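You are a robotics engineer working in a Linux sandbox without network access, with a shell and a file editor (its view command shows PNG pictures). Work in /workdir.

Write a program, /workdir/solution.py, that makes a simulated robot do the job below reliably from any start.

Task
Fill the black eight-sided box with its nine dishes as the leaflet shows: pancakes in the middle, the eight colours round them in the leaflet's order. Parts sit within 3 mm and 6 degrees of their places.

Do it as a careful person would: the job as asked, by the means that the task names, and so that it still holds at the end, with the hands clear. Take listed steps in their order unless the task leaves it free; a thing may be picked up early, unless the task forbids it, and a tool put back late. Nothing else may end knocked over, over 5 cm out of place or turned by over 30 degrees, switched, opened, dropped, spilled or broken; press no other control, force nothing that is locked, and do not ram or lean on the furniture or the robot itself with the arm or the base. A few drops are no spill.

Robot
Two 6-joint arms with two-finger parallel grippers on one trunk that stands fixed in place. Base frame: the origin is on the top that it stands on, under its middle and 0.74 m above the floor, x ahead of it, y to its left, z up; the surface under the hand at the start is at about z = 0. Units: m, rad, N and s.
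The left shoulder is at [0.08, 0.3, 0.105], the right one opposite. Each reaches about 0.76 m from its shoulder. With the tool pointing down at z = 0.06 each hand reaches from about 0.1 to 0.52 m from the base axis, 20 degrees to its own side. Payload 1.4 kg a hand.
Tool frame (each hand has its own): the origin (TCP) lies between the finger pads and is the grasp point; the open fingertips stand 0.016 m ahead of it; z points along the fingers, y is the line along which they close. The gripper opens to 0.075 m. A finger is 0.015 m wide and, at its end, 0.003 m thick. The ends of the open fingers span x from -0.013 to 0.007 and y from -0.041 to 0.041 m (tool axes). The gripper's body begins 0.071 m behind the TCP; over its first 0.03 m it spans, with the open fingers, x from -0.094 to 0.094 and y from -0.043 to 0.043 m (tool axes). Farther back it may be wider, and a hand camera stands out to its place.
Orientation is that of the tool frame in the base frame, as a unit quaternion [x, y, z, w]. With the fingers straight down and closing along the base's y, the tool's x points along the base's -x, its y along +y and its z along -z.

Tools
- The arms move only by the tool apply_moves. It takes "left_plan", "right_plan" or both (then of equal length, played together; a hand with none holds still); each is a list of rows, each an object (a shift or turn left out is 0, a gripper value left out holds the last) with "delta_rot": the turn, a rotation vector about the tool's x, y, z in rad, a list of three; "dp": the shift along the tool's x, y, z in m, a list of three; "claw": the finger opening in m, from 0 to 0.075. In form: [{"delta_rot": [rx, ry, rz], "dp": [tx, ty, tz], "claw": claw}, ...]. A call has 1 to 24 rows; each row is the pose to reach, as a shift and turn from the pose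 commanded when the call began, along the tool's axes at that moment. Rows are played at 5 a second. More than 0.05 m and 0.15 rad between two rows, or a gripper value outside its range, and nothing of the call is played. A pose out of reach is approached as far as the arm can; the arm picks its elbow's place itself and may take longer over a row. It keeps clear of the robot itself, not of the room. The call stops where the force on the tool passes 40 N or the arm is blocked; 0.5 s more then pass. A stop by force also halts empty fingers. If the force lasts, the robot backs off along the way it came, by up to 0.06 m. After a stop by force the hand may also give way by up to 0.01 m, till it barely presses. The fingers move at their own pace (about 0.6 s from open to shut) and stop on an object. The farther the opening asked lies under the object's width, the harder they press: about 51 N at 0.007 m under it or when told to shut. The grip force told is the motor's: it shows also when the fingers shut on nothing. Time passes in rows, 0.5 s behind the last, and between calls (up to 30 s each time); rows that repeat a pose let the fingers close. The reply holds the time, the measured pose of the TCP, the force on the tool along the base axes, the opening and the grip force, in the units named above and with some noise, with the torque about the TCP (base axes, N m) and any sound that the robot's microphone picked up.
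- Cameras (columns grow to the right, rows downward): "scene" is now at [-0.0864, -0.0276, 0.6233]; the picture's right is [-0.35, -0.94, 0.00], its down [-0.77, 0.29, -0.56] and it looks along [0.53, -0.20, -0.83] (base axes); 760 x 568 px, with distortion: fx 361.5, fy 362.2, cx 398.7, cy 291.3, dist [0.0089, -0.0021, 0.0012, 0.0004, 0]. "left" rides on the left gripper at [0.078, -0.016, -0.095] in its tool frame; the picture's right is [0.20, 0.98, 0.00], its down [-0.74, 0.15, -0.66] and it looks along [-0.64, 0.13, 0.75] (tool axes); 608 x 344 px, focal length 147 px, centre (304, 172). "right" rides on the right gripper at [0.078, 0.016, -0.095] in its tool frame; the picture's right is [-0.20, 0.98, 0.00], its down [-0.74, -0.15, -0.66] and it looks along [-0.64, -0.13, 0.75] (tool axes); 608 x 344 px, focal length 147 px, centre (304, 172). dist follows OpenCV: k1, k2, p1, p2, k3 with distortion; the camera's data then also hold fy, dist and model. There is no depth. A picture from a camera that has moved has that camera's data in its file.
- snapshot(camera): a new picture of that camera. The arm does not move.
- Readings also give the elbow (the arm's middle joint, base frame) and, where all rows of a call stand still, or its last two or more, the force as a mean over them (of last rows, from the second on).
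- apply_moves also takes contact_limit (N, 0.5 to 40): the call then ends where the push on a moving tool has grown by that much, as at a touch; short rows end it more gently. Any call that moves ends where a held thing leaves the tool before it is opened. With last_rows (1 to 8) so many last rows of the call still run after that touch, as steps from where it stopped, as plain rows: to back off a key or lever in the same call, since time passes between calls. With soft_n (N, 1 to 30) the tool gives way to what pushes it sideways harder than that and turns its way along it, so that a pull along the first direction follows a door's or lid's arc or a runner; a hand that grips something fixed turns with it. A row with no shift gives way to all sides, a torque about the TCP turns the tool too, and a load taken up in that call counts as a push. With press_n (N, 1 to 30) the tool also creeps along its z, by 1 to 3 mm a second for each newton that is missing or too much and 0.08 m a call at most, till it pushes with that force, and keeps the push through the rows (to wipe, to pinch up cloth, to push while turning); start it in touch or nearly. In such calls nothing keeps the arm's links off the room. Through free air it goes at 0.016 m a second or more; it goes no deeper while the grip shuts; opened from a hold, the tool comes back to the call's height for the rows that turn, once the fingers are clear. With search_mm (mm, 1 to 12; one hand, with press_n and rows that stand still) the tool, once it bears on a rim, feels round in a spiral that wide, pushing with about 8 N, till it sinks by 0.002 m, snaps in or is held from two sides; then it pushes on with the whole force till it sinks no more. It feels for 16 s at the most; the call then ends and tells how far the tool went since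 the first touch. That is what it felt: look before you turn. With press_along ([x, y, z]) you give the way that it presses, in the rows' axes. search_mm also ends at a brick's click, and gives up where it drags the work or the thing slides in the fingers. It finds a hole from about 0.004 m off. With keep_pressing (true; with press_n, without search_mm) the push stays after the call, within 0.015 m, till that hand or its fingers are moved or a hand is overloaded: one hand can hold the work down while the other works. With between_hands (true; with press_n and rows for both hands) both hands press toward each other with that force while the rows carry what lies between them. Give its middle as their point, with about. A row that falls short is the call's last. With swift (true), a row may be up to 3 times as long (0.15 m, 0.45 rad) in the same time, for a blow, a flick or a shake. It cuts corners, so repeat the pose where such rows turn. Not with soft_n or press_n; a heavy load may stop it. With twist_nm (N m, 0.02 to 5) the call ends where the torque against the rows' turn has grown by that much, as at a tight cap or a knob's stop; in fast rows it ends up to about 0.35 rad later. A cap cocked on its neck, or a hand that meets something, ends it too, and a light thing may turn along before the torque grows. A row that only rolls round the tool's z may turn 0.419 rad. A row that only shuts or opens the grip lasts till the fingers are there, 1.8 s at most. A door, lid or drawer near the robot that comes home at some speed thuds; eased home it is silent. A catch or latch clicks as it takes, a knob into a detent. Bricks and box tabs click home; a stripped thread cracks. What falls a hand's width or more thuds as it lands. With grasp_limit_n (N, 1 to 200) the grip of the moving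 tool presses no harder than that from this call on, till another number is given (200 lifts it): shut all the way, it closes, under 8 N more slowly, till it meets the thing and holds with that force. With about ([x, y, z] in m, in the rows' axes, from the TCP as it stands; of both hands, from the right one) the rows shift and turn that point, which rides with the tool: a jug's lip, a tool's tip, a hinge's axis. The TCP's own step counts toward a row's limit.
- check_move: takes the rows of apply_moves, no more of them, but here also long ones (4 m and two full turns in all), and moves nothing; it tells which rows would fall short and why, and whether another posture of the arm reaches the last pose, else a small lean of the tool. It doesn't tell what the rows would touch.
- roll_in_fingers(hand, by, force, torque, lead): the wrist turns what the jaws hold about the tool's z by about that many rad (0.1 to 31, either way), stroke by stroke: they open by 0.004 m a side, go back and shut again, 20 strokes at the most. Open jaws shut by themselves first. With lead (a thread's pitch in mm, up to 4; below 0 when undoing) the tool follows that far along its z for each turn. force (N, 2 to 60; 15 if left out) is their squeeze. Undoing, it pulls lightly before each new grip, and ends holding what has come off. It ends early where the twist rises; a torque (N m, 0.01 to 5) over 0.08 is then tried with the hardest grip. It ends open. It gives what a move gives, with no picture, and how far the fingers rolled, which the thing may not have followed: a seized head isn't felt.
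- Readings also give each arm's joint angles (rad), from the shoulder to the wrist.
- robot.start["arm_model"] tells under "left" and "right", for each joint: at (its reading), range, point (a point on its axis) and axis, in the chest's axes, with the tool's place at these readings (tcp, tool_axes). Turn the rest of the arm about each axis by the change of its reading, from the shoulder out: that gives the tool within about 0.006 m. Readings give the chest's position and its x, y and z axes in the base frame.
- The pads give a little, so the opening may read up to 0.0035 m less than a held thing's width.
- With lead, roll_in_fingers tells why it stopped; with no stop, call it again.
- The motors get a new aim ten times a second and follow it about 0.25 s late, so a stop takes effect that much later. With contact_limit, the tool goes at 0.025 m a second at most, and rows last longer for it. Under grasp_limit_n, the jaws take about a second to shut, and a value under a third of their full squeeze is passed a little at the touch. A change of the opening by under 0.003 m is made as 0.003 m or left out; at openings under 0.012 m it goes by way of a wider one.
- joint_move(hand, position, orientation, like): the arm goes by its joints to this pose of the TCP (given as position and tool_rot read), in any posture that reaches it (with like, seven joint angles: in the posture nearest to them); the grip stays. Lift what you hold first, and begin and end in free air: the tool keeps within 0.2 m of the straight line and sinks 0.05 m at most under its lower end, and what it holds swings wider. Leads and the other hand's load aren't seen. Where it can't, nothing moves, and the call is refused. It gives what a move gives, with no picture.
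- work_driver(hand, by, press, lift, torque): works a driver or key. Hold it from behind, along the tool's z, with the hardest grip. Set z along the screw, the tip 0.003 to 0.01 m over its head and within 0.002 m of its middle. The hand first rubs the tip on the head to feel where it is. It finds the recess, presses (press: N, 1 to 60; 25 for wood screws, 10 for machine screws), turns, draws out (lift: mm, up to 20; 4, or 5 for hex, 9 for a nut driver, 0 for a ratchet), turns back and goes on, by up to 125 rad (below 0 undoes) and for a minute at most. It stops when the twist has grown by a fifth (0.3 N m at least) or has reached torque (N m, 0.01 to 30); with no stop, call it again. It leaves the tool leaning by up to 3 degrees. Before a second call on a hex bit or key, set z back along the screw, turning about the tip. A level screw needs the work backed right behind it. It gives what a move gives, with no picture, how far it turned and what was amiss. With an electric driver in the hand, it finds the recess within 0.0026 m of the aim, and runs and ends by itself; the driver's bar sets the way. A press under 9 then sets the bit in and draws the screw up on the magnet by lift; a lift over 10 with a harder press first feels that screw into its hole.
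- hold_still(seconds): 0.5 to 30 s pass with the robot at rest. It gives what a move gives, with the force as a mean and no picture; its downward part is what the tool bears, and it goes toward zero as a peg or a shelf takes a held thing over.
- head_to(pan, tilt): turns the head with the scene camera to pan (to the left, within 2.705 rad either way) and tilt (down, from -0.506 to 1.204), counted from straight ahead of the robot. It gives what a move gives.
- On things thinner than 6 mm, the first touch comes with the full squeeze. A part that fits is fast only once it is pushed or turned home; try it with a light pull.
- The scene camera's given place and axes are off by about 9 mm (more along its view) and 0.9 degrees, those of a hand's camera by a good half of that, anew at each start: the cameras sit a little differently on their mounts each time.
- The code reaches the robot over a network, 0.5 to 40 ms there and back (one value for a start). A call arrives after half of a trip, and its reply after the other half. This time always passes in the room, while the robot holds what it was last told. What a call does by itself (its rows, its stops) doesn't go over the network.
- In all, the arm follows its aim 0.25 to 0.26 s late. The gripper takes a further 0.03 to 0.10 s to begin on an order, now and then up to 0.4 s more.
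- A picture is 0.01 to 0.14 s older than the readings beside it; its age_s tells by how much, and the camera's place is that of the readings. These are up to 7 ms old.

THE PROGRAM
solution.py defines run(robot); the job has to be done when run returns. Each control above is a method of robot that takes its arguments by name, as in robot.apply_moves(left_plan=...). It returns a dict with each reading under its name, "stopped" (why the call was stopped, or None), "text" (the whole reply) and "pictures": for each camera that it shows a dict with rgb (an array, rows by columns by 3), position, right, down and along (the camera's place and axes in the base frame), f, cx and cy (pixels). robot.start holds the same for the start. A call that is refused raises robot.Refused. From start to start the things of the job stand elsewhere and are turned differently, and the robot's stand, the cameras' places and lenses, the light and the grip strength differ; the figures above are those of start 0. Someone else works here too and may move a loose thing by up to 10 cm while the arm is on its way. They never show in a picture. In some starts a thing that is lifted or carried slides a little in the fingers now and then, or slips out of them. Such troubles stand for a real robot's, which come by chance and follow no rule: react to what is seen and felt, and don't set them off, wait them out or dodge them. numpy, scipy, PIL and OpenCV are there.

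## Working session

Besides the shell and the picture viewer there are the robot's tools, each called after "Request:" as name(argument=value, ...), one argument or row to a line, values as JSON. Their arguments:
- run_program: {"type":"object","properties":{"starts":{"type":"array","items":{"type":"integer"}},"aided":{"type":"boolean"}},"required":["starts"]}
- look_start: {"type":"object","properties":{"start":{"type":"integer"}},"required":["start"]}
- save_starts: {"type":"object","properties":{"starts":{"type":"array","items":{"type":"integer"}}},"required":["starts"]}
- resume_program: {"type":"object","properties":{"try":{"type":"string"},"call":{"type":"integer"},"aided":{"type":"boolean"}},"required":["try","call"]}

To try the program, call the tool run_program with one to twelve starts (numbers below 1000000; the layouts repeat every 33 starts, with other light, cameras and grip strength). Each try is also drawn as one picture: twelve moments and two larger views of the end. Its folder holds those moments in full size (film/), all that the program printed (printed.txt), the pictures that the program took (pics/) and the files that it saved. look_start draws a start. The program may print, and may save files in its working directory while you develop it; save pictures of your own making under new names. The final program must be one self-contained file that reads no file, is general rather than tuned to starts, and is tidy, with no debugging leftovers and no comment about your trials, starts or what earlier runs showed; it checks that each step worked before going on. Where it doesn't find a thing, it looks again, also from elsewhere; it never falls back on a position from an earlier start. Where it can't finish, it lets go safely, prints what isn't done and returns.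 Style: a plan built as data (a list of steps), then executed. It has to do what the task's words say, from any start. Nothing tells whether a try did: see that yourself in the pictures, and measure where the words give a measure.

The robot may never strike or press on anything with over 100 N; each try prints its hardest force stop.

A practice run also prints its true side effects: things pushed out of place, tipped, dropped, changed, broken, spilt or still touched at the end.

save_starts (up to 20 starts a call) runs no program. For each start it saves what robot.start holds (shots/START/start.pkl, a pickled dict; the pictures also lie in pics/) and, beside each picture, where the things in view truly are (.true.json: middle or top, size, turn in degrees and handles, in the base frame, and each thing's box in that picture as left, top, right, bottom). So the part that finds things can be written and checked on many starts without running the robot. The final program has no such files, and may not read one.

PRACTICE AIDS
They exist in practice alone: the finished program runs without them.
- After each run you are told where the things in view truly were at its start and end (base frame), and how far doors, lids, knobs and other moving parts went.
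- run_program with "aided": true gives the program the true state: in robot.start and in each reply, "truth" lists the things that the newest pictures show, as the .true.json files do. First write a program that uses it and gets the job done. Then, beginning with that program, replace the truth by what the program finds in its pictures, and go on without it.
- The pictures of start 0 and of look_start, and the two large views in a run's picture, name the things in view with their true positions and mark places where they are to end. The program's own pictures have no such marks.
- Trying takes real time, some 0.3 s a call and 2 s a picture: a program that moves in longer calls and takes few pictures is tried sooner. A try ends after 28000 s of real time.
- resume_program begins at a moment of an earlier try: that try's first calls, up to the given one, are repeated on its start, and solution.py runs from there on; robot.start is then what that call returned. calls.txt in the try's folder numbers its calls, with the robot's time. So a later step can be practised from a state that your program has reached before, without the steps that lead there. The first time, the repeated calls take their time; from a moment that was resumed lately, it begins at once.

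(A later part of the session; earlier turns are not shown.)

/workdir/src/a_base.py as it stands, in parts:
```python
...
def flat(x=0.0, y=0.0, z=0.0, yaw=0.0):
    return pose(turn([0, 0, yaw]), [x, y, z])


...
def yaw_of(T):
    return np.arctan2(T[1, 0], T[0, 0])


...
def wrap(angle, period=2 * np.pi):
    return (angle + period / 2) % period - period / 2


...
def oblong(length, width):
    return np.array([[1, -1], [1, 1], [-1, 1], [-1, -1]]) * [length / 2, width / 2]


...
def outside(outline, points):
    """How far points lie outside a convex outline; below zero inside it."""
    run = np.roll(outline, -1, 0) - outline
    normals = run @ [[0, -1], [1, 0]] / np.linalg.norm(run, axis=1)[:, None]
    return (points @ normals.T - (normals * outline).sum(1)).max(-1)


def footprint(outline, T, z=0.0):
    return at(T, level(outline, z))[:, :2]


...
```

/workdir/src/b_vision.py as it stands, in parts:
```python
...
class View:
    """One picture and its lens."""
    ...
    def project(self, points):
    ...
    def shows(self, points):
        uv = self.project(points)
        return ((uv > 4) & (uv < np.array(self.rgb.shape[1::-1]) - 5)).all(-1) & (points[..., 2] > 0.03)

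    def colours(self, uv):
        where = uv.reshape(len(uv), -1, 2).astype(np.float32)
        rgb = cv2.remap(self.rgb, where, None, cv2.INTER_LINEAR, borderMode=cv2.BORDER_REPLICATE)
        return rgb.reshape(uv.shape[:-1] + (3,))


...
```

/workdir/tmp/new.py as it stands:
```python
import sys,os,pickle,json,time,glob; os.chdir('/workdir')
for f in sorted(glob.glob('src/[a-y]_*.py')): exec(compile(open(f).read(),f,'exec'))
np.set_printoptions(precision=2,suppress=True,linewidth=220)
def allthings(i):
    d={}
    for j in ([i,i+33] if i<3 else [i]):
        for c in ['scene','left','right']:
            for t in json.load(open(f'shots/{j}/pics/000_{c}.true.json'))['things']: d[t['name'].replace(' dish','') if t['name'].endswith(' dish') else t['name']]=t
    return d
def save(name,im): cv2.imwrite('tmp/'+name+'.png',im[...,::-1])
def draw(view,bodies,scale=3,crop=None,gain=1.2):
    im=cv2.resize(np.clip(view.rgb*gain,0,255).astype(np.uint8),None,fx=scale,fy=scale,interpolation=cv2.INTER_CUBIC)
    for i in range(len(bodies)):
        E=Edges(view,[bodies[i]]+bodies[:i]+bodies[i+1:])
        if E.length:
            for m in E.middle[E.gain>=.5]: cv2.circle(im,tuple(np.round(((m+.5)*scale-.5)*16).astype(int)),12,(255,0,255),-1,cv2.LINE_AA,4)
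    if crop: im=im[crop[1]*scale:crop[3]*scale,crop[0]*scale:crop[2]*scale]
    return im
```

View /workdir/shots/4/pics/000_scene.png

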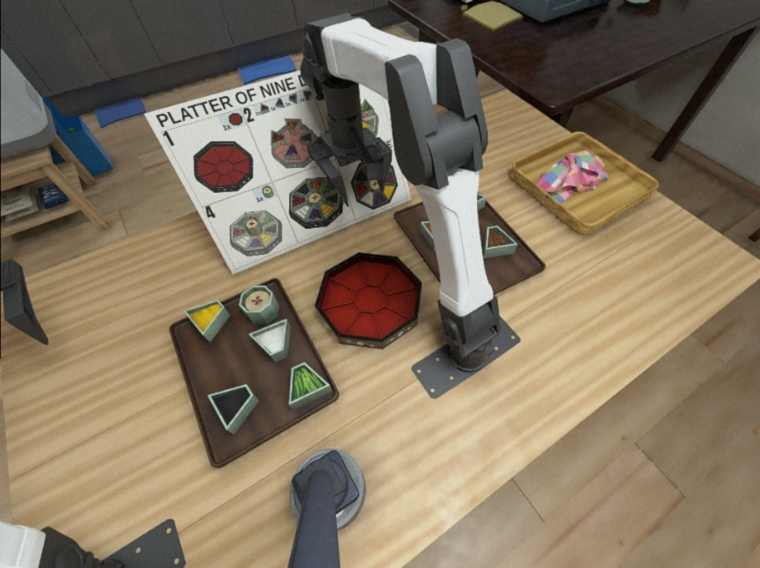

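```bash
cd /workdir; ls runs/005_start2 runs/005_start2/pics | head -40; cat tmp/t10.py; cat tmp/t9.py; python3 -c "
import pickle
s=pickle.load(open('shots/4/start.pkl','rb'))
print(s.keys()); print(s['arm_model']['right']); print({k:v for k,v in s['pictures']['scene'].items() if k!='rgb'}); print({k:v for k,v in s['pictures']['right'].items() if k!='rgb'})
"; cat shots/4/pics/000_scene.true.json | head -c 1500
```

```text
runs/005_start2:
calls.txt
film
film.png
log.pkl
pics
printed.txt
solution.py

runs/005_start2/pics:
000_left.json
000_left.png
000_right.json
000_right.png
000_scene.json
000_scene.png
003_right.json
003_right.png
006_right.json
006_right.png
008_right.json
008_right.png
011_right.json
011_right.png
015_right.json
015_right.png
018_right.json
018_right.png
020_right.json
020_right.png
023_right.json
023_right.png
024_scene.json
024_scene.png
026_right.json
026_right.png
028_right.json
028_right.png
032_right.json
032_right.png
exec(open('/workdir/tmp/lib.py').read())
ORDER=['carrot','cucumber','beef','egg yolk','red cabbage','radish','red pepper','black mushroom']
def allthings(i):
    d={}
    for j in ([i,i+33] if i<3 else [i]):
        for c in ['scene','left','right']:
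            for t in json.load(open(f'shots/{j}/pics/000_{c}.true.json'))['things']: d[t['name'].replace(' dish','')]=t
    return d
s=pickle.load(open('shots/0/start.pkl','rb'));KK={h:Kin(s,h) for h in ('left','right')}
def grasp(turn,tilt,top): return pose(rz(turn+np.pi/2)@np.diag([-1,1,-1.])@rodr(np.array([0,-tilt,0])),[0,0,top-0.01])@pose(p=[0.002,0,-0.016])
def ik(h,T):
    K=KK[h];b=K.pt[0];az=np.arctan2(T[1,3]-b[1],T[0,3]-b[0]);yaw=np.arctan2(-T[1,0],-T[0,0]);sg=K.ax[0][2]
    roll=(az-yaw+np.pi)%(2*np.pi)-np.pi
    if abs(roll)>2.3: return None
    q=K.ik(T,[sg*az,0.5,1.4,1.2,np.pi/2,roll*sg])
    if np.abs(K.fk(q)-T).max()>1e-4 or q[2]<0.35 or (q<K.rng[:,0]+0.08).any() or (q>K.rng[:,1]-0.08).any(): return None
    return q
def ok(h,T,up): return ik(h,T) is not None and ik(h,pose(p=[0,0,up])@T) is not None
tot=np.zeros((3,2))
if __name__=='__main__':
  for i in range(33):
    d=allthings(i);b=d['eight-sided lacquer box'];yb=np.radians((b['yaw']+22.5)%45-22.5);line=''
    cost=np.zeros((8,2));bad=[]
    for k,n in enumerate(ORDER+['pancake']):
        if n not in d: line+=' ?';continue
        t=d[n];D=pose(rz(np.radians(t['yaw']+90)),t['centre'][:2]+[0.005]);top=0.047 if k==8 else 0.033
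        turns=np.arange(8)*np.pi/4 if k==8 else [0,np.pi]
        G={h:[(tl,g) for tl in (0,8,15) for tu in turns for g in [grasp(tu,np.radians(tl),top)] if ok(h,D@g,0.055)] for h in KK}
        if not G['left'] and not G['right']: bad.append(n)
        for rot in range(8):
            a=yb+(rot-k)*np.pi/4
            C=pose(rz(yb),b['centre'][:2]+[0.01]) if k==8 else pose(rz(a),b['centre'][:2]+[0.01])@pose(p=[0.058,0,0])
            tl=next((tl for tl,g in G['right'] if k==8 or ok('right',C@g,0.05)),None)
            cost[rot]+=[tl is None,tl!=0]
            if rot==0: line+=' %s'%('%2d'%tl if tl is not None else ' r' if G['right'] else 'L%d'%(G['left'][0][0]//7) if G['left'] else 'XX')
    print(i,line,cost[:,0],bad);tot+=[cost[0],cost.min(0),cost.mean(0)]
  print(tot/33)
exec(open('/workdir/tmp/lib.py').read())
from scipy.optimize import least_squares
p,bodies,pics=pickle.load(open('tmp/ba.pkl','rb'))
out=pickle.load(open('tmp/boxfit.pkl','rb'))
for run in out:
    L=pickle.load(open(run+'/log.pkl','rb'));K=Kin(L[0]['start'],'right');M=out[run][0]['right']
    P=[pc for pc in pics if pc['run']==run and pc['good']>0.55]
    def feats(pc,mode):
        q=pc['q'];T,J=K.fk(q,True);lag=pc['qc']-q
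        a2=q[1];a3=q[1]+q[2];a4=a3+q[3]
        tau=np.array([0,np.sin(a2)*.264*2.5+np.sin(a3)*.25*1.8+np.sin(a4)*.1,np.sin(a3)*.25*1.8+np.sin(a4)*.1,np.sin(a4)*.1,0,0])
        cols=[J]
        if 'g' in mode: cols.append((J*tau)[:,1:4])
        if 'b' in mode: cols.append(J*np.tanh(lag/0.002))
        if 's' in mode: cols.append(J*(q-[0,.3,1.6,1.2,1.57,0]))
        if 'S' in mode: cols.append(J*(q-[0,.3,1.6,1.2,1.57,0])**2)
        if 'm' in mode: cols.append(np.kron(np.eye(2),T[:3,:3]))
        if 'w' in mode: cols.append(np.vstack([np.c_[np.eye(3),np.cross(np.eye(3),T[:3,3]).T],np.c_[np.zeros((3,3)),np.eye(3)]]))
        return np.hstack(cols)
    for mode in ['','w','m','wm','wmg','wmb','wms','wmgb','wmgbs','wmgbsS']:
        off=np.zeros(6)
        for rep in range(2):
            A=[];b=[];W=np.array([1,1,1,.15,.15,.15])
            for pc in P:
                Tt=pc['C']@inv(M);Tr=K.fk(pc['q']+off)
                A.append(feats(pc,mode)*W[:,None]);b.append(W*np.r_[Tt[:3,3]-Tr[:3,3],rv(Tt@inv(Tr))])
            A=np.vstack(A);b=np.hstack(b);x=np.linalg.solve(A.T@A+np.eye(A.shape[1])*(0.0005/0.05)**2,A.T@b)
            if rep==0: off=x[:6].copy()
        r=(b-A@x).reshape(-1,6)/W
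        print(mode,'rms',r.std(0)*1e3)
        if mode in('wmgbs',): print('  off',(off+x[:6])*1e3,'g',x[6:9]*1e3,'b',x[9:15]*1e3,'\n  s',x[15:21]*1e3,'m',x[21:27]*1e3,'w',x[27:]*1e3)
dict_keys(['stopped', 'text', 't', 'left_position', 'left_tool_rot', 'left_force', 'left_torque', 'left_width', 'left_gripper_force', 'left_joint angles', 'left_elbow', 'right_position', 'right_tool_rot', 'right_force', 'right_torque', 'right_width', 'right_gripper_force', 'right_joint angles', 'right_elbow', 'chest position', 'chest axes', 'head pan, tilt', 'pictures', 'arm_model'])
{'at': [0.0082, 0.4585, 0.0, 1.28177, 1.43222, 1.56486, 0.00908], 'range': [[-2.58309, 3.01942], [-1.53589, 2.05949], [0.0, 0.0], [0.03491, 3.05433], [-1.53589, 1.53589], [0.03491, 3.10669], [-2.05949, 2.05949]], 'point': [[0.06, -0.3, -0.0409], [0.08, -0.2998, 0.0], [0.08, -0.2998, 0.0], [0.1969, -0.2988, 0.2368], [0.4485, -0.2968, 0.2546], [0.4857, -0.2965, 0.1794], [0.4451, -0.2966, 0.1453]], 'axis': [[0.0, 0.0, 1.0], [-0.0083, 1.0, 0.0], [0.0, 0.0, 0.0], [-0.0083, 1.0, 0.0], [-0.0083, 1.0, 0.0], [-0.9995, -0.0083, 0.0309], [-0.031, 0.0057, -0.9995]], 'slides': [False, False, False, False, False, False, False], 'tcp': [0.397, -0.2958, 0.0158], 'tool_axes': [[-0.9995, 0.0007, 0.031], [0.0009, 1.0, 0.0057], [-0.031, 0.0057, -0.9995]]}
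{'position': array([-0.0972, -0.0417,  0.6198]), 'right': array([-0.5522, -0.8337,  0.    ]), 'down': array([-0.7087,  0.4694, -0.5267]), 'along': array([ 0.4391, -0.2908, -0.8501]), 'f': 372.1, 'cx': 398.7, 'cy': 291.3, 'fy': 372.8, 'dist': array([ 0.0089, -0.0021,  0.0012,  0.0004,  0.    ]), 'model': 'radial', 'age_s': 0.052}
{'position': array([ 0.3221, -0.2799,  0.2185]), 'right': array([ 2.053e-01,  9.787e-01, -7.000e-04]), 'down': array([ 0.7581, -0.1586,  0.6325]), 'along': array([ 0.619 , -0.1304, -0.7745]), 'f': 146.7, 'cx': 304.0, 'cy': 172.0, 'age_s': 0.036}
{"time_s": 0.0, "things": [{"name": "eight-sided lacquer box", "centre": [0.246, -0.211, 0.015], "size": [0.19, 0.19, 0.029], "yaw": -86.0, "tilt": 0, "foot_top_z": [0.0, 0.029], "box": [315, 252, 422, 350]}, {"name": "carrot dish", "centre": [0.296, -0.406, 0.022], "size": [0.068, 0.055, 0.033], "yaw": -119.0, "tilt": 0, "foot_top_z": [0.005, 0.038], "box": [420, 221, 435, 250]}, {"name": "cucumber dish", "centre": [0.158, -0.038, 0.022], "size": [0.068, 0.055, 0.033], "yaw": 84.0, "tilt": 0, "foot_top_z": [0.005, 0.038], "box": [289, 362, 332, 410]}, {"name": "beef dish", "centre": [0.218, -0.497, 0.022], "size": [0.068, 0.055, 0.033], "yaw": 69.0, "tilt": 0, "foot_top_z": [0.005, 0.038], "box": [483, 226, 518, 259]}, {"name": "egg yolk dish", "centre": [0.363, 0.053, 0.022], "size": [0.068, 0.055, 0.033], "yaw": 13.0, "tilt": 0, "foot_top_z": [0.005, 0.038], "box": [183, 300, 230, 342]}, {"name": "radish dish", "centre": [0.252, -0.024, 0.022], "size": [0.068, 0.055, 0.033], "yaw": -97.0, "tilt": 0, "foot_top_z": [0.005, 0.038], "box": [249, 319, 290, 362]}, {"name": "red pepper dish", "centre": [0.338, -0.516, 0.022], "size": [0.068, 0.055, 0.033], "yaw": -157.0, "tilt": 0, "foot_top_z": [0.005, 0.038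], "box": [477, 193, 486, 210]}, {"name": "black mushroom dish", "centre": [0.187, 0.067, 0.022], "size": [0.068, 0.055, 0.033], "yaw": 6.0, "tilt": 0, "foot_top_z": [0.005, 0.038], "box": [207, 384, 259, 435]}, {"name": "pancake dish", "centre": [0.333, -0.031, 0.029], "size
```

View /workdir/start0/pics/000_scene.png

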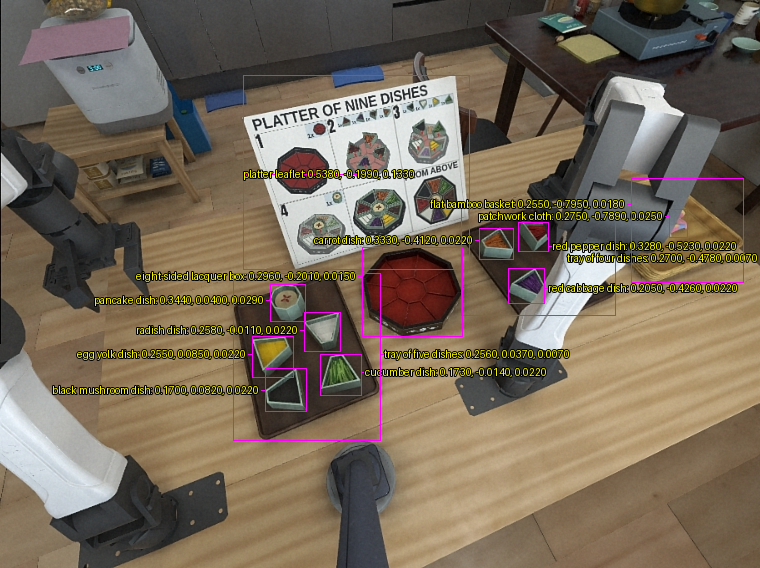

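View /workdir/runs/005_start2/pics/008_right.png

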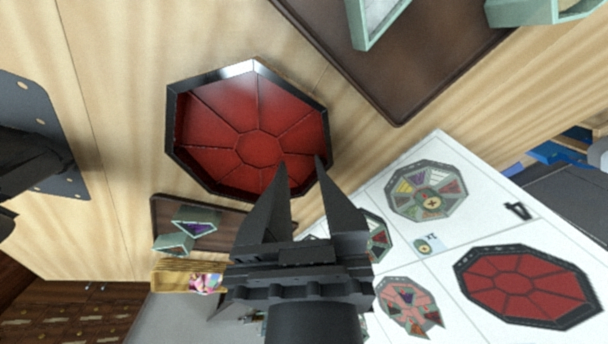

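```bash
cd /workdir; cat tmp/t6.py tmp/t8.py; sed -n 1,200p tmp/lib.py
```

```text
exec(open('/workdir/tmp/lib.py').read())
groups=[]
for i in range(36):
    s=pickle.load(open(f'shots/{i}/start.pkl','rb'))
    for h in ['left','right']: groups.append((h,[(View(s['pictures'][h]),s[h+'_width'])]))
for run in ['runs/005_start2','runs/005_start6']:
    L=pickle.load(open(run+'/log.pkl','rb'))
    for h in ['left','right']:
        P=[e for e in L if e['kind']=='pic' and e['h']==h and e['cam']==h and e['tag']!='rep' and e['r'][h+'_width']>0.01]
        groups.append((h,[(View(e['pic']),e['r'][h+'_width']) for e in P[-22:]]))
p=FP.copy();counts=[finger_shape(p,s).counts for s in (1,-1)]
mounts=[np.zeros(6) for g in groups]
prior=np.diag(1/np.array([.004]*3+[.007]*3)**2)
for it in range(26):
    FF={h:[finger_shape(p,s,c,(s>0)==(h=='right')) for s,c in zip((1,-1),counts)] for h in ('left','right')};F=FF['right']
    dP=[np.stack([(finger_shape(p+1e-5*e,s,c).ends.mean(1)-f.ends.mean(1))/1e-5 for e in np.eye(len(p))],-1) for s,c,f in zip((1,-1),counts,F)]
    HH=np.eye(len(p))/0.002**2;bb=-HH@(p-FP);keep=[];res=[]
    for gi,(h,pics) in enumerate(groups):
        F=FF[h];Tt=nudge(mounts[gi])@inv(nominal(h));Js=[];Ps=[];ss=[];ws=[];EE=[]
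        for v,w in pics:
            E=Edges(v,[(f,Tt@T) for f,T in zip(F,fingers(w))]+[(PALM,Tt)]);pk=E.owner<2
            J=E.rates(pk,Tt);Js.append(E.rates(pk,np.eye(4)))
            Ps.append(np.array([j[:3]@dP[o][i] for j,o,i in zip(J,E.owner,E.index)]))
            if it==0: d,sc=slide(E,pk,12);s=E.normal@d;wt=np.ones(len(s))*.3;scale=5
            elif it<6: s,wt=peaks(E,pk,[0,6,5,4,3,2][it]);scale=[0,3,2,1.5,1,1][it]
            else: s,wt=E.shifts();scale=0.4
            ss.append(s);ws.append(wt/np.sqrt(len(pics))/3);EE.append(E)
            if it==25: res+=[(o if h=='right' else 1-o,F[o].edge_of[i],a,b) for o,i,a,b in zip(E.owner,E.index,s,wt)]
        J,Pm,s,wt=np.vstack(Js),np.vstack(Ps),np.hstack(ss),np.hstack(ws)
        d,H,ww=robust(J,s,wt,prior,mounts[gi],scale)
        Hi=np.linalg.inv(H+prior);X=(J.T*ww)@Pm
        HH+=(Pm.T*ww)@Pm-X.T@Hi@X;bb+=Pm.T@(ww*(s-J@d));keep.append((d,Hi@X,EE))
    dp=np.linalg.solve(HH,bb) if it>1 else np.zeros(len(p))
    p+=dp
    for gi,(d,G,_) in enumerate(keep): mounts[gi]=mounts[gi]+d-G@dp
    if it%5==0: print(it,p*1e3)
M=np.array(mounts)*1e3;print('mean',M.mean(0),'std',M.std(0));print(M[0::2].mean(0),M[1::2].mean(0));print(M[-4:]);print(M[[4,5,12,13]])
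res=np.array(res)
for o in (0,1): print([ '%.2f/%.0f'%(np.average(res[k,2],weights=res[k,3]),res[k,3].mean()) if k.any() else '-' for k in [(res[:,0]==o)&(res[:,1]==e) for e in range(9)]])
np.save('tmp/fp.npy',p)
ims=[draw(E.view,E,4,None,(190,130,430,270)) for E in [keep[-3][2][-1],keep[-3][2][-2],keep[0][2][0],keep[14][2][0]]]
save('a',np.vstack([np.hstack(ims[:2]),np.hstack(ims[2:])]))
exec(open('/workdir/tmp/lib.py').read())
out=pickle.load(open('tmp/boxfit.pkl','rb'))
# shape parameters: box outer, inner, top, floor, hub, rib, foot | wedge length, half, top, wall, food, foot | cup apothem, wall, top, food, tray z
p=np.array([95,87.3,28,8,29,1,0, 55,34,33,3,24,2.5, 27.5,3.3,47,35,5.])*1e-3;p0=p.copy()
sig=np.array([.05,3,3,3,3,.3,1, 1,1,1,1,.01,1, 1,1,1,.01,.3])*1e-3
def shapes(p,c=[None]*3):
    return [box_shape(*p[:5],p[3]+p[5],p[6],counts=c[0]),dish_shape(wedge(p[7],p[8]),wedge(p[7],p[8],p[10]),p[9],p[11],p[12],counts=c[1]),dish_shape(ring(p[13]),ring(p[13]-p[14]),p[15],p[16],p[12],counts=c[2])]
cnt=[s.counts for s in shapes(p)]
pics=[];bodies={}
for run,(M,res) in out.items():
    L=pickle.load(open(run+'/log.pkl','rb'));K=Kin(L[0]['start'],'right')
    th=[x for x in L[0]['start']['truth'] if 'box' in x['name'] or x['name'].endswith(' dish')]
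    bodies[run]=[[0 if 'box' in t['name'] else 2 if 'panc' in t['name'] else 1,pose(rz(np.radians(t['yaw']+90)),t['centre'][:2]+[0 if 'box' in t['name'] else 0.005])] for t in th]
    P=[e for e in L if e['kind']=='pic' and e['cam']=='right' and e['tag']=='view']+[e for e in L if e['kind']=='pic' and e['tag']=='rep']
    A=[];b=[]
    for e,(Tr,Tt,q) in zip(P[:22]+P[44:],res):
        J=K.fk(joints(e['r'],'right'),True)[1];W=np.array([1,1,1,.2,.2,.2])
        if q>0.62 or e['tag']=='rep': A.append(J*W[:,None]);b.append(W*np.r_[Tt[:3,3]-Tr[:3,3],rv(Tt@inv(Tr))])
    off=np.linalg.lstsq(np.vstack(A),np.hstack(b),rcond=None)[0];print('offsets',off*1e3,'rms',np.std(np.vstack(A)@off-np.hstack(b))*1e3)
    for e in P:
        Tr=campose(e['pic'])@inv(nominal('right'));q=K.ik(Tr,joints(e['r'],'right'))
        pics.append(dict(run=run,v=View(e['pic']),C=K.fk(q+off)@M['right'],q=q,qc=e['qc'],tag=e['tag'],hb=hand_bodies('right',inv(M['right']),e['r']['right_width'])))
runs=list(bodies);NB=10;n=len(p)+len(runs)*NB*3
for it in range(22):
    S=shapes(p,cnt);SS=[shapes(p+1e-5*e,cnt) for e in np.eye(len(p))]
    dP=[np.stack([(s[k].ends.mean(1)-S[k].ends.mean(1))/1e-5 for s in SS],-1) for k in range(3)]
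    dP[1][:,2,17]=1;dP[2][:,2,17]=1
    HH=np.diag(np.r_[1/sig**2,np.tile([1/.001**2,1/.001**2,1/.02**2],len(runs)*NB)]);bb=np.r_[-(p-p0)/sig**2,np.zeros(n-len(p))];keep=[];res=[]
    for pc in pics:
        B=bodies[pc['run']];Ci=inv(pc['C']);E=Edges(pc['v'],[(S[k],Ci@T) for k,T in B]+pc['hb']);pk=E.owner<NB
        J=E.rates(pk,np.eye(4));G=np.zeros((pk.sum(),n));o=len(p)+runs.index(pc['run'])*NB*3
        for i,(k,T) in enumerate(B):
            m=E.owner==i
            if m.any():
                Jb=E.rates(m,Ci@T);G[m[pk],o+3*i:o+3*i+3]=Jb[:,[0,1,5]];G[m[pk],:len(p)]=np.einsum('ij,ijk->ik',Jb[:,:3],dP[k][E.index[m]])
        if it==0: d,sc=slide(E,pk,9);s=E.normal[pk]@d;wt=np.ones(len(s));scale=5
        elif it<6: s,wt=peaks(E,pk,[0,6,5,4,3,2][it]);scale=[0,3,2,1.5,1,1][it]
        else: s,wt=E.shifts();s=s[pk];wt=wt[pk];scale=0.4
        prior=np.diag(1/np.array([.003]*3+[.02]*3)**2)
        d,H,ww=robust(J,s,wt,prior,np.zeros(6),scale)
        Hi=np.linalg.inv(H+prior);X=(J.T*ww)@G
        HH+=(G.T*ww)@G-X.T@Hi@X;bb+=G.T@(ww*(s-J@d));keep.append((d,Hi@X));pc['E']=E;pc['H']=H
        res+=[(B[o_][0],S[B[o_][0]].edge_of[i],a,b,z) for o_,i,a,b,z in zip(E.owner[pk],E.index[pk],s-J@d,wt,E.P[pk,2])]
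        pc['good']=np.mean((np.abs(s)<0.6)&(wt>2))
    dp=np.linalg.solve(HH,bb) if it>3 else np.zeros(n)
    p+=dp[:len(p)]
    for ri,run in enumerate(runs):
        for i,b in enumerate(bodies[run]):
            x=dp[len(p)+(ri*NB+i)*3:][:3];b[1]=b[1]@nudge([x[0],x[1],0,0,0,x[2]])
            if b[0]: b[1][2,3]=p[17]
    for pc,(d,G) in zip(pics,keep): pc['C']=pc['C']@inv(nudge(d-G@dp))
    if it%3==0: print(it,p*1e3)
res=np.array(res)
for k,names in enumerate([dict(out=range(8),inn=range(8,16),foot=range(16,24),floor=range(24,32),rib=range(32,64)),dict(out=range(4),inn=range(4,8),foot=range(8,12),vert=range(16,20))]):
    for nm,r in names.items():
        m=(res[:,0]==k)&np.isin(res[:,1],list(r))&(np.abs(res[:,2])<1)
        print(k,nm,[('%.2f+-%.2f w%.0f'%(np.average(res[mm,2],weights=res[mm,3]),np.sqrt(np.average(res[mm,2]**2,weights=res[mm,3])),res[mm,3].mean())) for mm in [m&(res[:,4]<.13),m&(res[:,4]>.13)&(res[:,4]<.2),m&(res[:,4]>.2)]])
print('good',np.array([pc['good'] for pc in pics]))
pickle.dump((p,bodies,[{k:v for k,v in pc.items() if k not in('v','E','hb')} for pc in pics]),open('tmp/ba.pkl','wb'))
ims=[draw(pc['E'].view,pc['E'],3,pc['E'].shifts()[1],(150,0,470,220)) for pc in [pics[3],pics[24],pics[65],pics[98]]]
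save('a',np.vstack([np.hstack(ims[:2]),np.hstack(ims[2:])]))
import sys,os,pickle,json,time; os.chdir('/workdir')
exec(open('kin.py').read()); exec(open('edge.py').read())
np.set_printoptions(precision=2,suppress=True,linewidth=220)
def rz(a): return rodr(np.array([0,0,a]))
def draw(view,E,scale=3,w=None,crop=None):
    im=cv2.resize(np.clip(view.rgb*1.3,0,255).astype(np.uint8),None,fx=scale,fy=scale,interpolation=cv2.INTER_CUBIC)
    for i,m in enumerate(E.mid):
        c=(0,255,255) if w is None else (int(255*(1-min(1,w[i]/15))),int(255*min(1,w[i]/15)),255)
        cv2.circle(im,tuple(np.round(((m+.5)*scale-.5)*16).astype(int)),14,c,-1,cv2.LINE_AA,4)
    if crop: im=im[crop[1]*scale:crop[3]*scale,crop[0]*scale:crop[2]*scale]
    return im
def save(name,im): cv2.imwrite('tmp/'+name+'.png',im[...,::-1])
# finger: vertices in finger frame (inner face y=0, back towards +y)
FP=np.array([0.0018,0.016, 0.0045,0.008, 0.030,-0.048, 0.0022,0.0085,-0.004,0.026,0.024,-0.040,0.022,0.008])
def finger_shape(p,counts=None):
    tip=[p[0],0,p[1]];sh=[p[2],0,p[3]];base=[p[4],0,p[5]]
    k=(p[4]-p[2])/(p[5]-p[3])
    def xat(z): return p[2]+k*(z-p[3])
    tipb=[p[0],p[6],p[1]]; knee=[xat(p[8]),p[7],p[8]]; heel=[xat(p[11]),p[10],p[11]]
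    ed=[];m=np.array([-1,1,1])
    for s in (np.ones(3),m):
        ed+=[(np.array(a)*s,np.array(b)*s,g) for a,b,g in [(tip,sh,1),(sh,base,1),(tipb,knee,1),(knee,heel,1),(tip,tipb,1)]]
    ed+=[(np.array(tip),np.array(tip)*m,1)]
    A=np.array([tip,tipb,sh,knee,[knee[0],0,knee[2]]]);B=np.array([knee,[knee[0],0,knee[2]],heel,base,[base[0],heel[1]+.002,base[2]]])
    return Shape(ed,[np.vstack([A,A*m]),np.vstack([B,B*m])],piece=0.003,counts=counts)
def fingers(w): return [pose(p=[0,w/2,0]),pose(rz(np.pi),[0,-w/2,0])]
def nominal(h):
    s=1 if h=='right' else -1
    return pose(Rot.from_matrix([[-0.2032*s,-0.7386,-0.6428],[0.9791,-0.1532*s,-0.1334*s],[0,-0.6566,0.7543]]).as_matrix(),[0.078,0.0162*s,-0.095])
def slide(E,pick,reach):
    M=E.matches(pick,reach*1.42); n=(M.shape[1]-1)//2
    g=np.arange(-reach,reach+.01,0.75); D=np.stack(np.meshgrid(g,g),-1).reshape(-1,2)
    idx=np.clip(np.round(E.normal[pick]@D.T/0.75).astype(int)+n,0,2*n)
    w=E.gain[pick]*np.minimum(E.size[pick],5)
    sc=w@np.take_along_axis(M,idx,1)/w.sum()
    return D[sc.argmax()],sc.max()
def peaks(E,pick,reach):
    M=E.matches(pick,reach); n=(M.shape[1]-1)//2; s=0.75*np.arange(-n,n+1)
    k=(M*(1-0.3*(s/reach)**2)).argmax(1)
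    return s[k],M[np.arange(len(M)),k]*E.gain[pick]
def robust(J,s,w,prior,off,scale):
    d=np.zeros(J.shape[1])
    for _ in range(5):
        ww=w/(1+((s-J@d)/scale)**2)
        H=(J.T*ww)@J
        d=np.linalg.solve(H+prior,J.T@(ww*s)-prior@off)
    return d,H,ww
FP=np.array([2.5,-8,14.5,-48.5,5,3,3,6,-10,23,-49,23,-3.0,14.0])*1e-3
def finger_shape(p,side,counts=None):
    ax,bx,bz,cx,dx,t,kx,ky,kz,hy,hz,gy,mx,az=p
    m=np.array([1,side,1])
    A,M,B,C,D=[ax,0,az],[mx,0,0.016],[bx,0,bz],[cx,0,-0.037],[dx,0,-0.056]
    xat=lambda z: ax+(dx-ax)*(z-az)/(-0.056-az)
    A2,Kn,H,G=[ax,t,az],[xat(kz),ky,kz],[xat(hz),hy,hz],[dx,gy,-0.056]
    ed=[(A,M,1),(M,B,1),(B,C,1),(A,D,1),(A,A2,1),(A2,Kn,1),(Kn,H,1)]
    ed+=[(H,G,1 if side>0 else 0),(G,D,1 if side>0 else 0)]
    far=[bx+(cx-bx)*(kz-bz)/(-0.037-bz),0,kz];K0=[Kn[0],0,kz]
    s1=np.array([A,M,B,A2,Kn,K0,far,[far[0],0.003,kz]]);s2=np.array([Kn,K0,far,H,G,D,C,[cx,0.012,-0.037],[-0.06,0,-0.056],[-0.06,0.02,-0.056]])
    return Shape([(np.array(a)*m,np.array(b)*m,g) for a,b,g in ed],[s1*m,s2*m],piece=0.003,counts=counts)
def fingers(w): return [pose(p=[0,w/2,0]),pose(p=[0,-w/2,0])]
def block(lo,hi): return np.array([[x,y,z] for x in (lo[0],hi[0]) for y in (lo[1],hi[1]) for z in (lo[2],hi[2])])
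PALM=Shape([([0,0,-.07],[0,0.004,-.07],0)],[block([-0.09,-0.062,-0.2],[0.003,0.062,-0.060])])
FP=np.array([6.4,-12,9,-43,7,2.3,5.9,-14,19,-52,21,-4,15.5,-62,0,0])*1e-3
def finger_shape(p,side,counts=None,near=True):
    ax,bx,bz,cx,dx,t,ky,kz,hy,hz,gy,mx,az,dz,kx,hx=p
    m=np.array([1,side,1])
    A,M,B,C,D=[ax,0,az],[mx,0,0.016],[bx,0,bz],[cx,0,-0.037],[dx,0,dz]
    xat=lambda z: ax+(dx-ax)*(z-az)/(dz-az)
    A2,Kn,H,G=[ax,t,az],[xat(kz)+kx,ky,kz],[xat(hz)+hx,hy,hz],[dx+hx,gy,dz]
    ed=[(A,M,1),(M,B,1),(B,C,1),(A,D,1),(A,A2,1),(A2,Kn,1),(Kn,H,1)]
    ed+=[(H,G,1 if near else 0),(G,D,1 if near else 0)]
    far=[bx+(cx-bx)*(kz-bz)/(-0.037-bz),0,kz];K0=[xat(kz),0,kz]
    s1=np.array([A,M,B,A2,Kn,K0,far,[far[0],0.003,kz],[mx,t,0.016]]);s2=np.array([Kn,K0,far,[far[0],0.003,kz],H,G,D,C,[cx,0.008,-0.037],[-0.06,0,dz],[-0.06,0.012,dz]])
    S=Shape([(np.array(a)*m,np.array(b)*m,g) for a,b,g in ed],[s1*m,s2*m],piece=0.003,counts=counts)
    return S
PALM=Shape([([0,0,-.07],[0,0.004,-.07],0)],[block([-0.09,-0.062,-0.2],[0.003,0.062,-0.066])])
FP=np.array([6.1,-16,2.5,-42.2,13,2.6,5.5,-15,20.2,-57,19.8,-4,15.7,-64.3,0.9,-0.2,0,0,0])*1e-3
def finger_shape(p,side,counts=None,near=True):
    ax,bx,bz,cx,dx,t,ky,kz,hy,hz,gy,mx,az,dz,kx,hx,y0,y1,y2=p
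    m=np.array([1,side,1])
    A,M,B,C,D=[ax,y0,az],[mx,y0,0.016],[bx,y0+y2*.3,bz],[cx,y0+y2,-0.037],[dx,y0+y1,dz]
    xat=lambda z: ax+(dx-ax)*(z-az)/(dz-az)
    A2,Kn,H,G=[ax,t,az],[xat(kz)+kx,ky,kz],[xat(hz)+hx,hy,hz],[dx+hx,gy,dz]
    ed=[(A,M,1),(M,B,1),(B,C,1),(A,D,1),(A,A2,1),(A2,Kn,1),(Kn,H,1)]
    ed+=[(H,G,1 if near else 0),(G,D,1 if near else 0)]
    mix=lambda a,b:np.add(a,np.subtract(b,a)*(kz-a[2])/(b[2]-a[2]))
    far=mix(B,C);K0=mix(A,D);up=np.array([0,0.002,0])
    s1=np.array([A,M,B,A2,Kn,K0,far,far+up,M+up]);s2=np.array([Kn,K0,far,far+up,H,G,D,C,C+3*up,[-0.06,y0+max(y1,y2),dz],[-0.06,0.012,dz]])
    return Shape([(np.array(a)*m,np.array(b)*m,g) for a,b,g in ed],[s1*m,s2*m],piece=0.003,counts=counts)
FP=np.load('tmp/fp.npy')
FING={h:[finger_shape(FP,s,None,(s>0)==(h=='right')) for s in (1,-1)] for h in ('left','right')}
def hand_bodies(h,Tt,w): return [(f,Tt@T) for f,T in zip(FING[h],fingers(w))]+[(PALM,Tt)]
def fit_mount(h,pics):
    m=np.zeros(6);prior=np.diag(1/np.array([.004,.004,.006]+[.006]*3)**2)
    for it in range(12):
        Tt=nudge(m)@inv(nominal(h));Js=[];ss=[];ws=[]
        for v,w in pics:
            E=Edges(v,hand_bodies(h,Tt,w));pk=E.owner<2;Js.append(E.rates(pk,np.eye(4)))
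            if it==0: d,sc=slide(E,pk,12);s=E.normal@d;wt=np.ones(len(s))*.3;scale=5
            elif it<6: s,wt=peaks(E,pk,[0,6,5,4,3,2][it]);scale=[0,3,2,1.5,1,1][it]
            else: s,wt=E.shifts();scale=0.4
            ss.append(s);ws.append(wt/np.sqrt(len(pics))/3)
        m+=robust(np.vstack(Js),np.hstack(ss),np.hstack(ws),prior,m,scale)[0]
    return inv(nudge(m)@inv(nominal(h)))
def fit_body(v,S,T,others,reach,sig,about_cam=False):
    T0=T.copy()
    for it in range(12):
        E=Edges(v,[(S,T)]+others); pk=E.owner==0
        if pk.sum()<20: return T0,0,None
        J=E.rates(pk,T)
        if it==0: d,sc=slide(E,pk,reach); s=E.normal[pk]@d; w=np.ones(len(s));scale=5
        elif it<6: s,w=peaks(E,pk,[0,9,6,4,3,2][it]);scale=[0,3,2,1.5,1,1][it]
        else: s,w=E.shifts();s=s[pk];w=w[pk];scale=0.4
        d,H,ww=robust(J,s,w,np.diag(1/np.array(sig)**2),twist(inv(T0)@T),scale)
        T=T@nudge(d)
    g=E.gain[pk]==1
    return T,np.mean(((np.abs(s)<0.6)&(w>2))[g]),H
```

```bash
cd /workdir; cat > tmp/t13.py <<'EOF'
exec(open('/workdir/tmp/new.py').read())
def sightings2(view, camera, shape, most, eps=0.04, wg=1.0, sig=0.003):
    cell, z = 0.002, TRAY_FLOOR
    x, y = np.meshgrid(np.arange(0.02, 0.62, cell), np.arange(-0.75, 0.4, cell), indexing='ij')
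    points = at(inv(camera), np.stack([x, y, np.full_like(x, z + shape.top)], -1))
    shown = view.shows(points) & (np.linalg.norm(points, axis=-1) < 0.0032 * view.focal[0])
    rgb = np.log(view.colours(view.project(points)) + 12)
    gx, gy = np.gradient(rgb, axis=(0, 1))
    g = cv2.GaussianBlur(np.dstack([((gx + 1j * gy) ** 2).sum(-1).real, 2 * (gx * gy).sum(-1), (gx * gx + gy * gy).sum(-1)]).astype(np.float32), (0, 0), 0.6)
    green = cv2.GaussianBlur(rgb[..., 1] - rgb[..., 0], (0, 0), 0.5)
    green = np.clip((green - np.median(green[shown]) - 0.05) / 0.15, 0, 1) * np.clip((rgb[...,1]-np.percentile(rgb[...,1][shown],65)+0.9)/0.4,0,1)
    feats = [(g[..., 0] / (g[..., 2] + 3 * eps ** 2) * shown).astype(np.float32), (g[..., 1] / (g[..., 2] + 3 * eps ** 2) * shown).astype(np.float32), (green * shown).astype(np.float32)]
    n = int(shape.radius / cell) + 4
    grid = np.moveaxis(cell * np.mgrid[-n:n + 1, -n:n + 1], 0, -1)
    best, yaws = np.full(x.shape, -np.inf), np.zeros(x.shape)
    for yaw in np.arange(0, shape.period, np.pi / 24):
        d = outside(footprint(shape.outline, flat(yaw=yaw)), grid)
        nx, ny = np.gradient(d / cell)
        band = np.exp(-((d + DISH_WALL / 2) / sig) ** 2); band /= band.sum()
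        s = [cv2.filter2D(f, -1, k.astype(np.float32)) for f, k in zip(feats, [band * (nx * nx - ny * ny), band * 2 * nx * ny, band])]
        score = (s[0] + s[1]) * np.maximum(s[2], 0) ** wg
        yaws[score > best] = yaw
        best = np.maximum(best, score)
    places = []
    for _ in range(most):
        i = np.unravel_index(best.argmax(), best.shape)
        places.append((flat(x[i], y[i], z, yaws[i]), best[i]))
        best[np.hypot(x - x[i], y - y[i]) < 0.012] = 0
    return places
if __name__=='__main__':
  for kw in [dict(wg=0),dict(wg=.5),dict(wg=1),dict(wg=.5,eps=.08),dict(wg=.5,eps=.02),dict(wg=.5,sig=.002)]:
    ranks={n:[] for n in DISHES};t0=time.time()
    for i in range(0,36):
        s=pickle.load(open(f'shots/{i}/start.pkl','rb'));v=View(s['pictures']['scene']);d=allthings(i)
        for shape,names,most in [(WEDGE,RING,20),(CUP,['pancake'],8)]:
            P=sightings2(v,v.told,shape,most,**kw)
            for n in names:
                if n in d: ranks[n].append(next((k for k,(W,sc) in enumerate(P) if np.hypot(*(W[:2,3]-d[n]['centre'][:2]))<0.03 and abs(wrap(yaw_of(W)-np.radians(d[n]['yaw']+90),shape.period))<0.15),99))
    print(kw,'%.1f'%((time.time()-t0)/36),{n[:8]:(int((np.array(r)<(9 if n!='pancake' else 1)).sum()),int((np.array(r)<99).sum()),len(r)) for n,r in ranks.items()})
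EOF
export OMP_NUM_THREADS=1; python3 tmp/t13.py
```

```text
{'wg': 0} 1.8 {'carrot': (29, 31, 36), 'cucumber': (36, 36, 36), 'beef': (11, 13, 36), 'egg yolk': (36, 36, 36), 'red cabb': (17, 21, 33), 'radish': (36, 36, 36), 'red pepp': (9, 11, 36), 'black mu': (36, 36, 36), 'pancake': (36, 36, 36)}
{'wg': 0.5} 1.8 {'carrot': (25, 32, 36), 'cucumber': (36, 36, 36), 'beef': (11, 14, 36), 'egg yolk': (36, 36, 36), 'red cabb': (18, 22, 33), 'radish': (36, 36, 36), 'red pepp': (3, 10, 36), 'black mu': (36, 36, 36), 'pancake': (36, 36, 36)}
{'wg': 1} 1.8 {'carrot': (10, 30, 36), 'cucumber': (36, 36, 36), 'beef': (12, 14, 36), 'egg yolk': (36, 36, 36), 'red cabb': (16, 21, 33), 'radish': (36, 36, 36), 'red pepp': (2, 7, 36), 'black mu': (36, 36, 36), 'pancake': (36, 36, 36)}
{'wg': 0.5, 'eps': 0.08} 2.0 {'carrot': (22, 31, 36), 'cucumber': (36, 36, 36), 'beef': (11, 14, 36), 'egg yolk': (36, 36, 36), 'red cabb': (18, 22, 33), 'radish': (36, 36, 36), 'red pepp': (3, 10, 36), 'black mu': (36, 36, 36), 'pancake': (34, 36, 36)}
{'wg': 0.5, 'eps': 0.02} 1.9 {'carrot': (26, 32, 36), 'cucumber': (36, 36, 36), 'beef': (11, 14, 36), 'egg yolk': (36, 36, 36), 'red cabb': (17, 22, 33), 'radish': (36, 36, 36), 'red pepp': (3, 11, 36), 'black mu': (36, 36, 36), 'pancake': (36, 36, 36)}
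{'wg': 0.5, 'sig': 0.002} 2.0 {'carrot': (26, 32, 36), 'cucumber': (36, 36, 36), 'beef': (11, 14, 36), 'egg yolk': (36, 36, 36), 'red cabb': (18, 22, 33), 'radish': (36, 36, 36), 'red pepp': (3, 11, 36), 'black mu': (36, 36, 36), 'pancake': (36, 36, 36)}
```

```bash
cd /workdir; cat > tmp/t14.py <<'EOF'
exec(open('/workdir/tmp/new.py').read())
for i in range(33):
    d=allthings(i);L=d['platter leaflet'];b=d['eight-sided lacquer box']
    T=flat(*L['centre'][:2],0,np.radians(L['yaw']));sz=L['size']
    ds=[(n,np.array(d[n]['centre'][:2])) for n in DISHES if n in d]
    rmin=min(np.hypot(*(p-[0.06,-0.3])) for n,p in ds)
    rb=np.hypot(*(np.array(b['centre'][:2])-[0.06,-0.3]))
    o=footprint(oblong(sz[0],sz[1]),T)
    print(i,'leaf',L['centre'],sz,L['yaw'],'rmin %.3f box r %.3f'%(rmin,rb),'gap dish-leaf foot %.3f'%min(outside(o,p) for n,p in ds),'box %.3f'%outside(o,np.array(b['centre'][:2])))
EOF
python3 tmp/t14.py
```

```text
0 leaf [0.538, -0.199, 0.133] [0.42, 0.193, 0.265] -90.0 rmin 0.192 box r 0.256 gap dish-leaf foot 0.097 box 0.146
1 leaf [0.582, -0.169, 0.133] [0.42, 0.193, 0.265] -91.0 rmin 0.229 box r 0.269 gap dish-leaf foot 0.072 box 0.190
2 leaf [0.587, -0.234, 0.133] [0.42, 0.193, 0.265] -93.0 rmin 0.206 box r 0.269 gap dish-leaf foot 0.075 box 0.198Traceback (most recent call last):
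  File "/workdir/tmp/t14.py", line 3, in <module>
    d=allthings(i);L=d['platter leaflet'];b=d['eight-sided lacquer box']
                     ~^^^^^^^^^^^^^^^^^^^
KeyError: 'platter leaflet'
```

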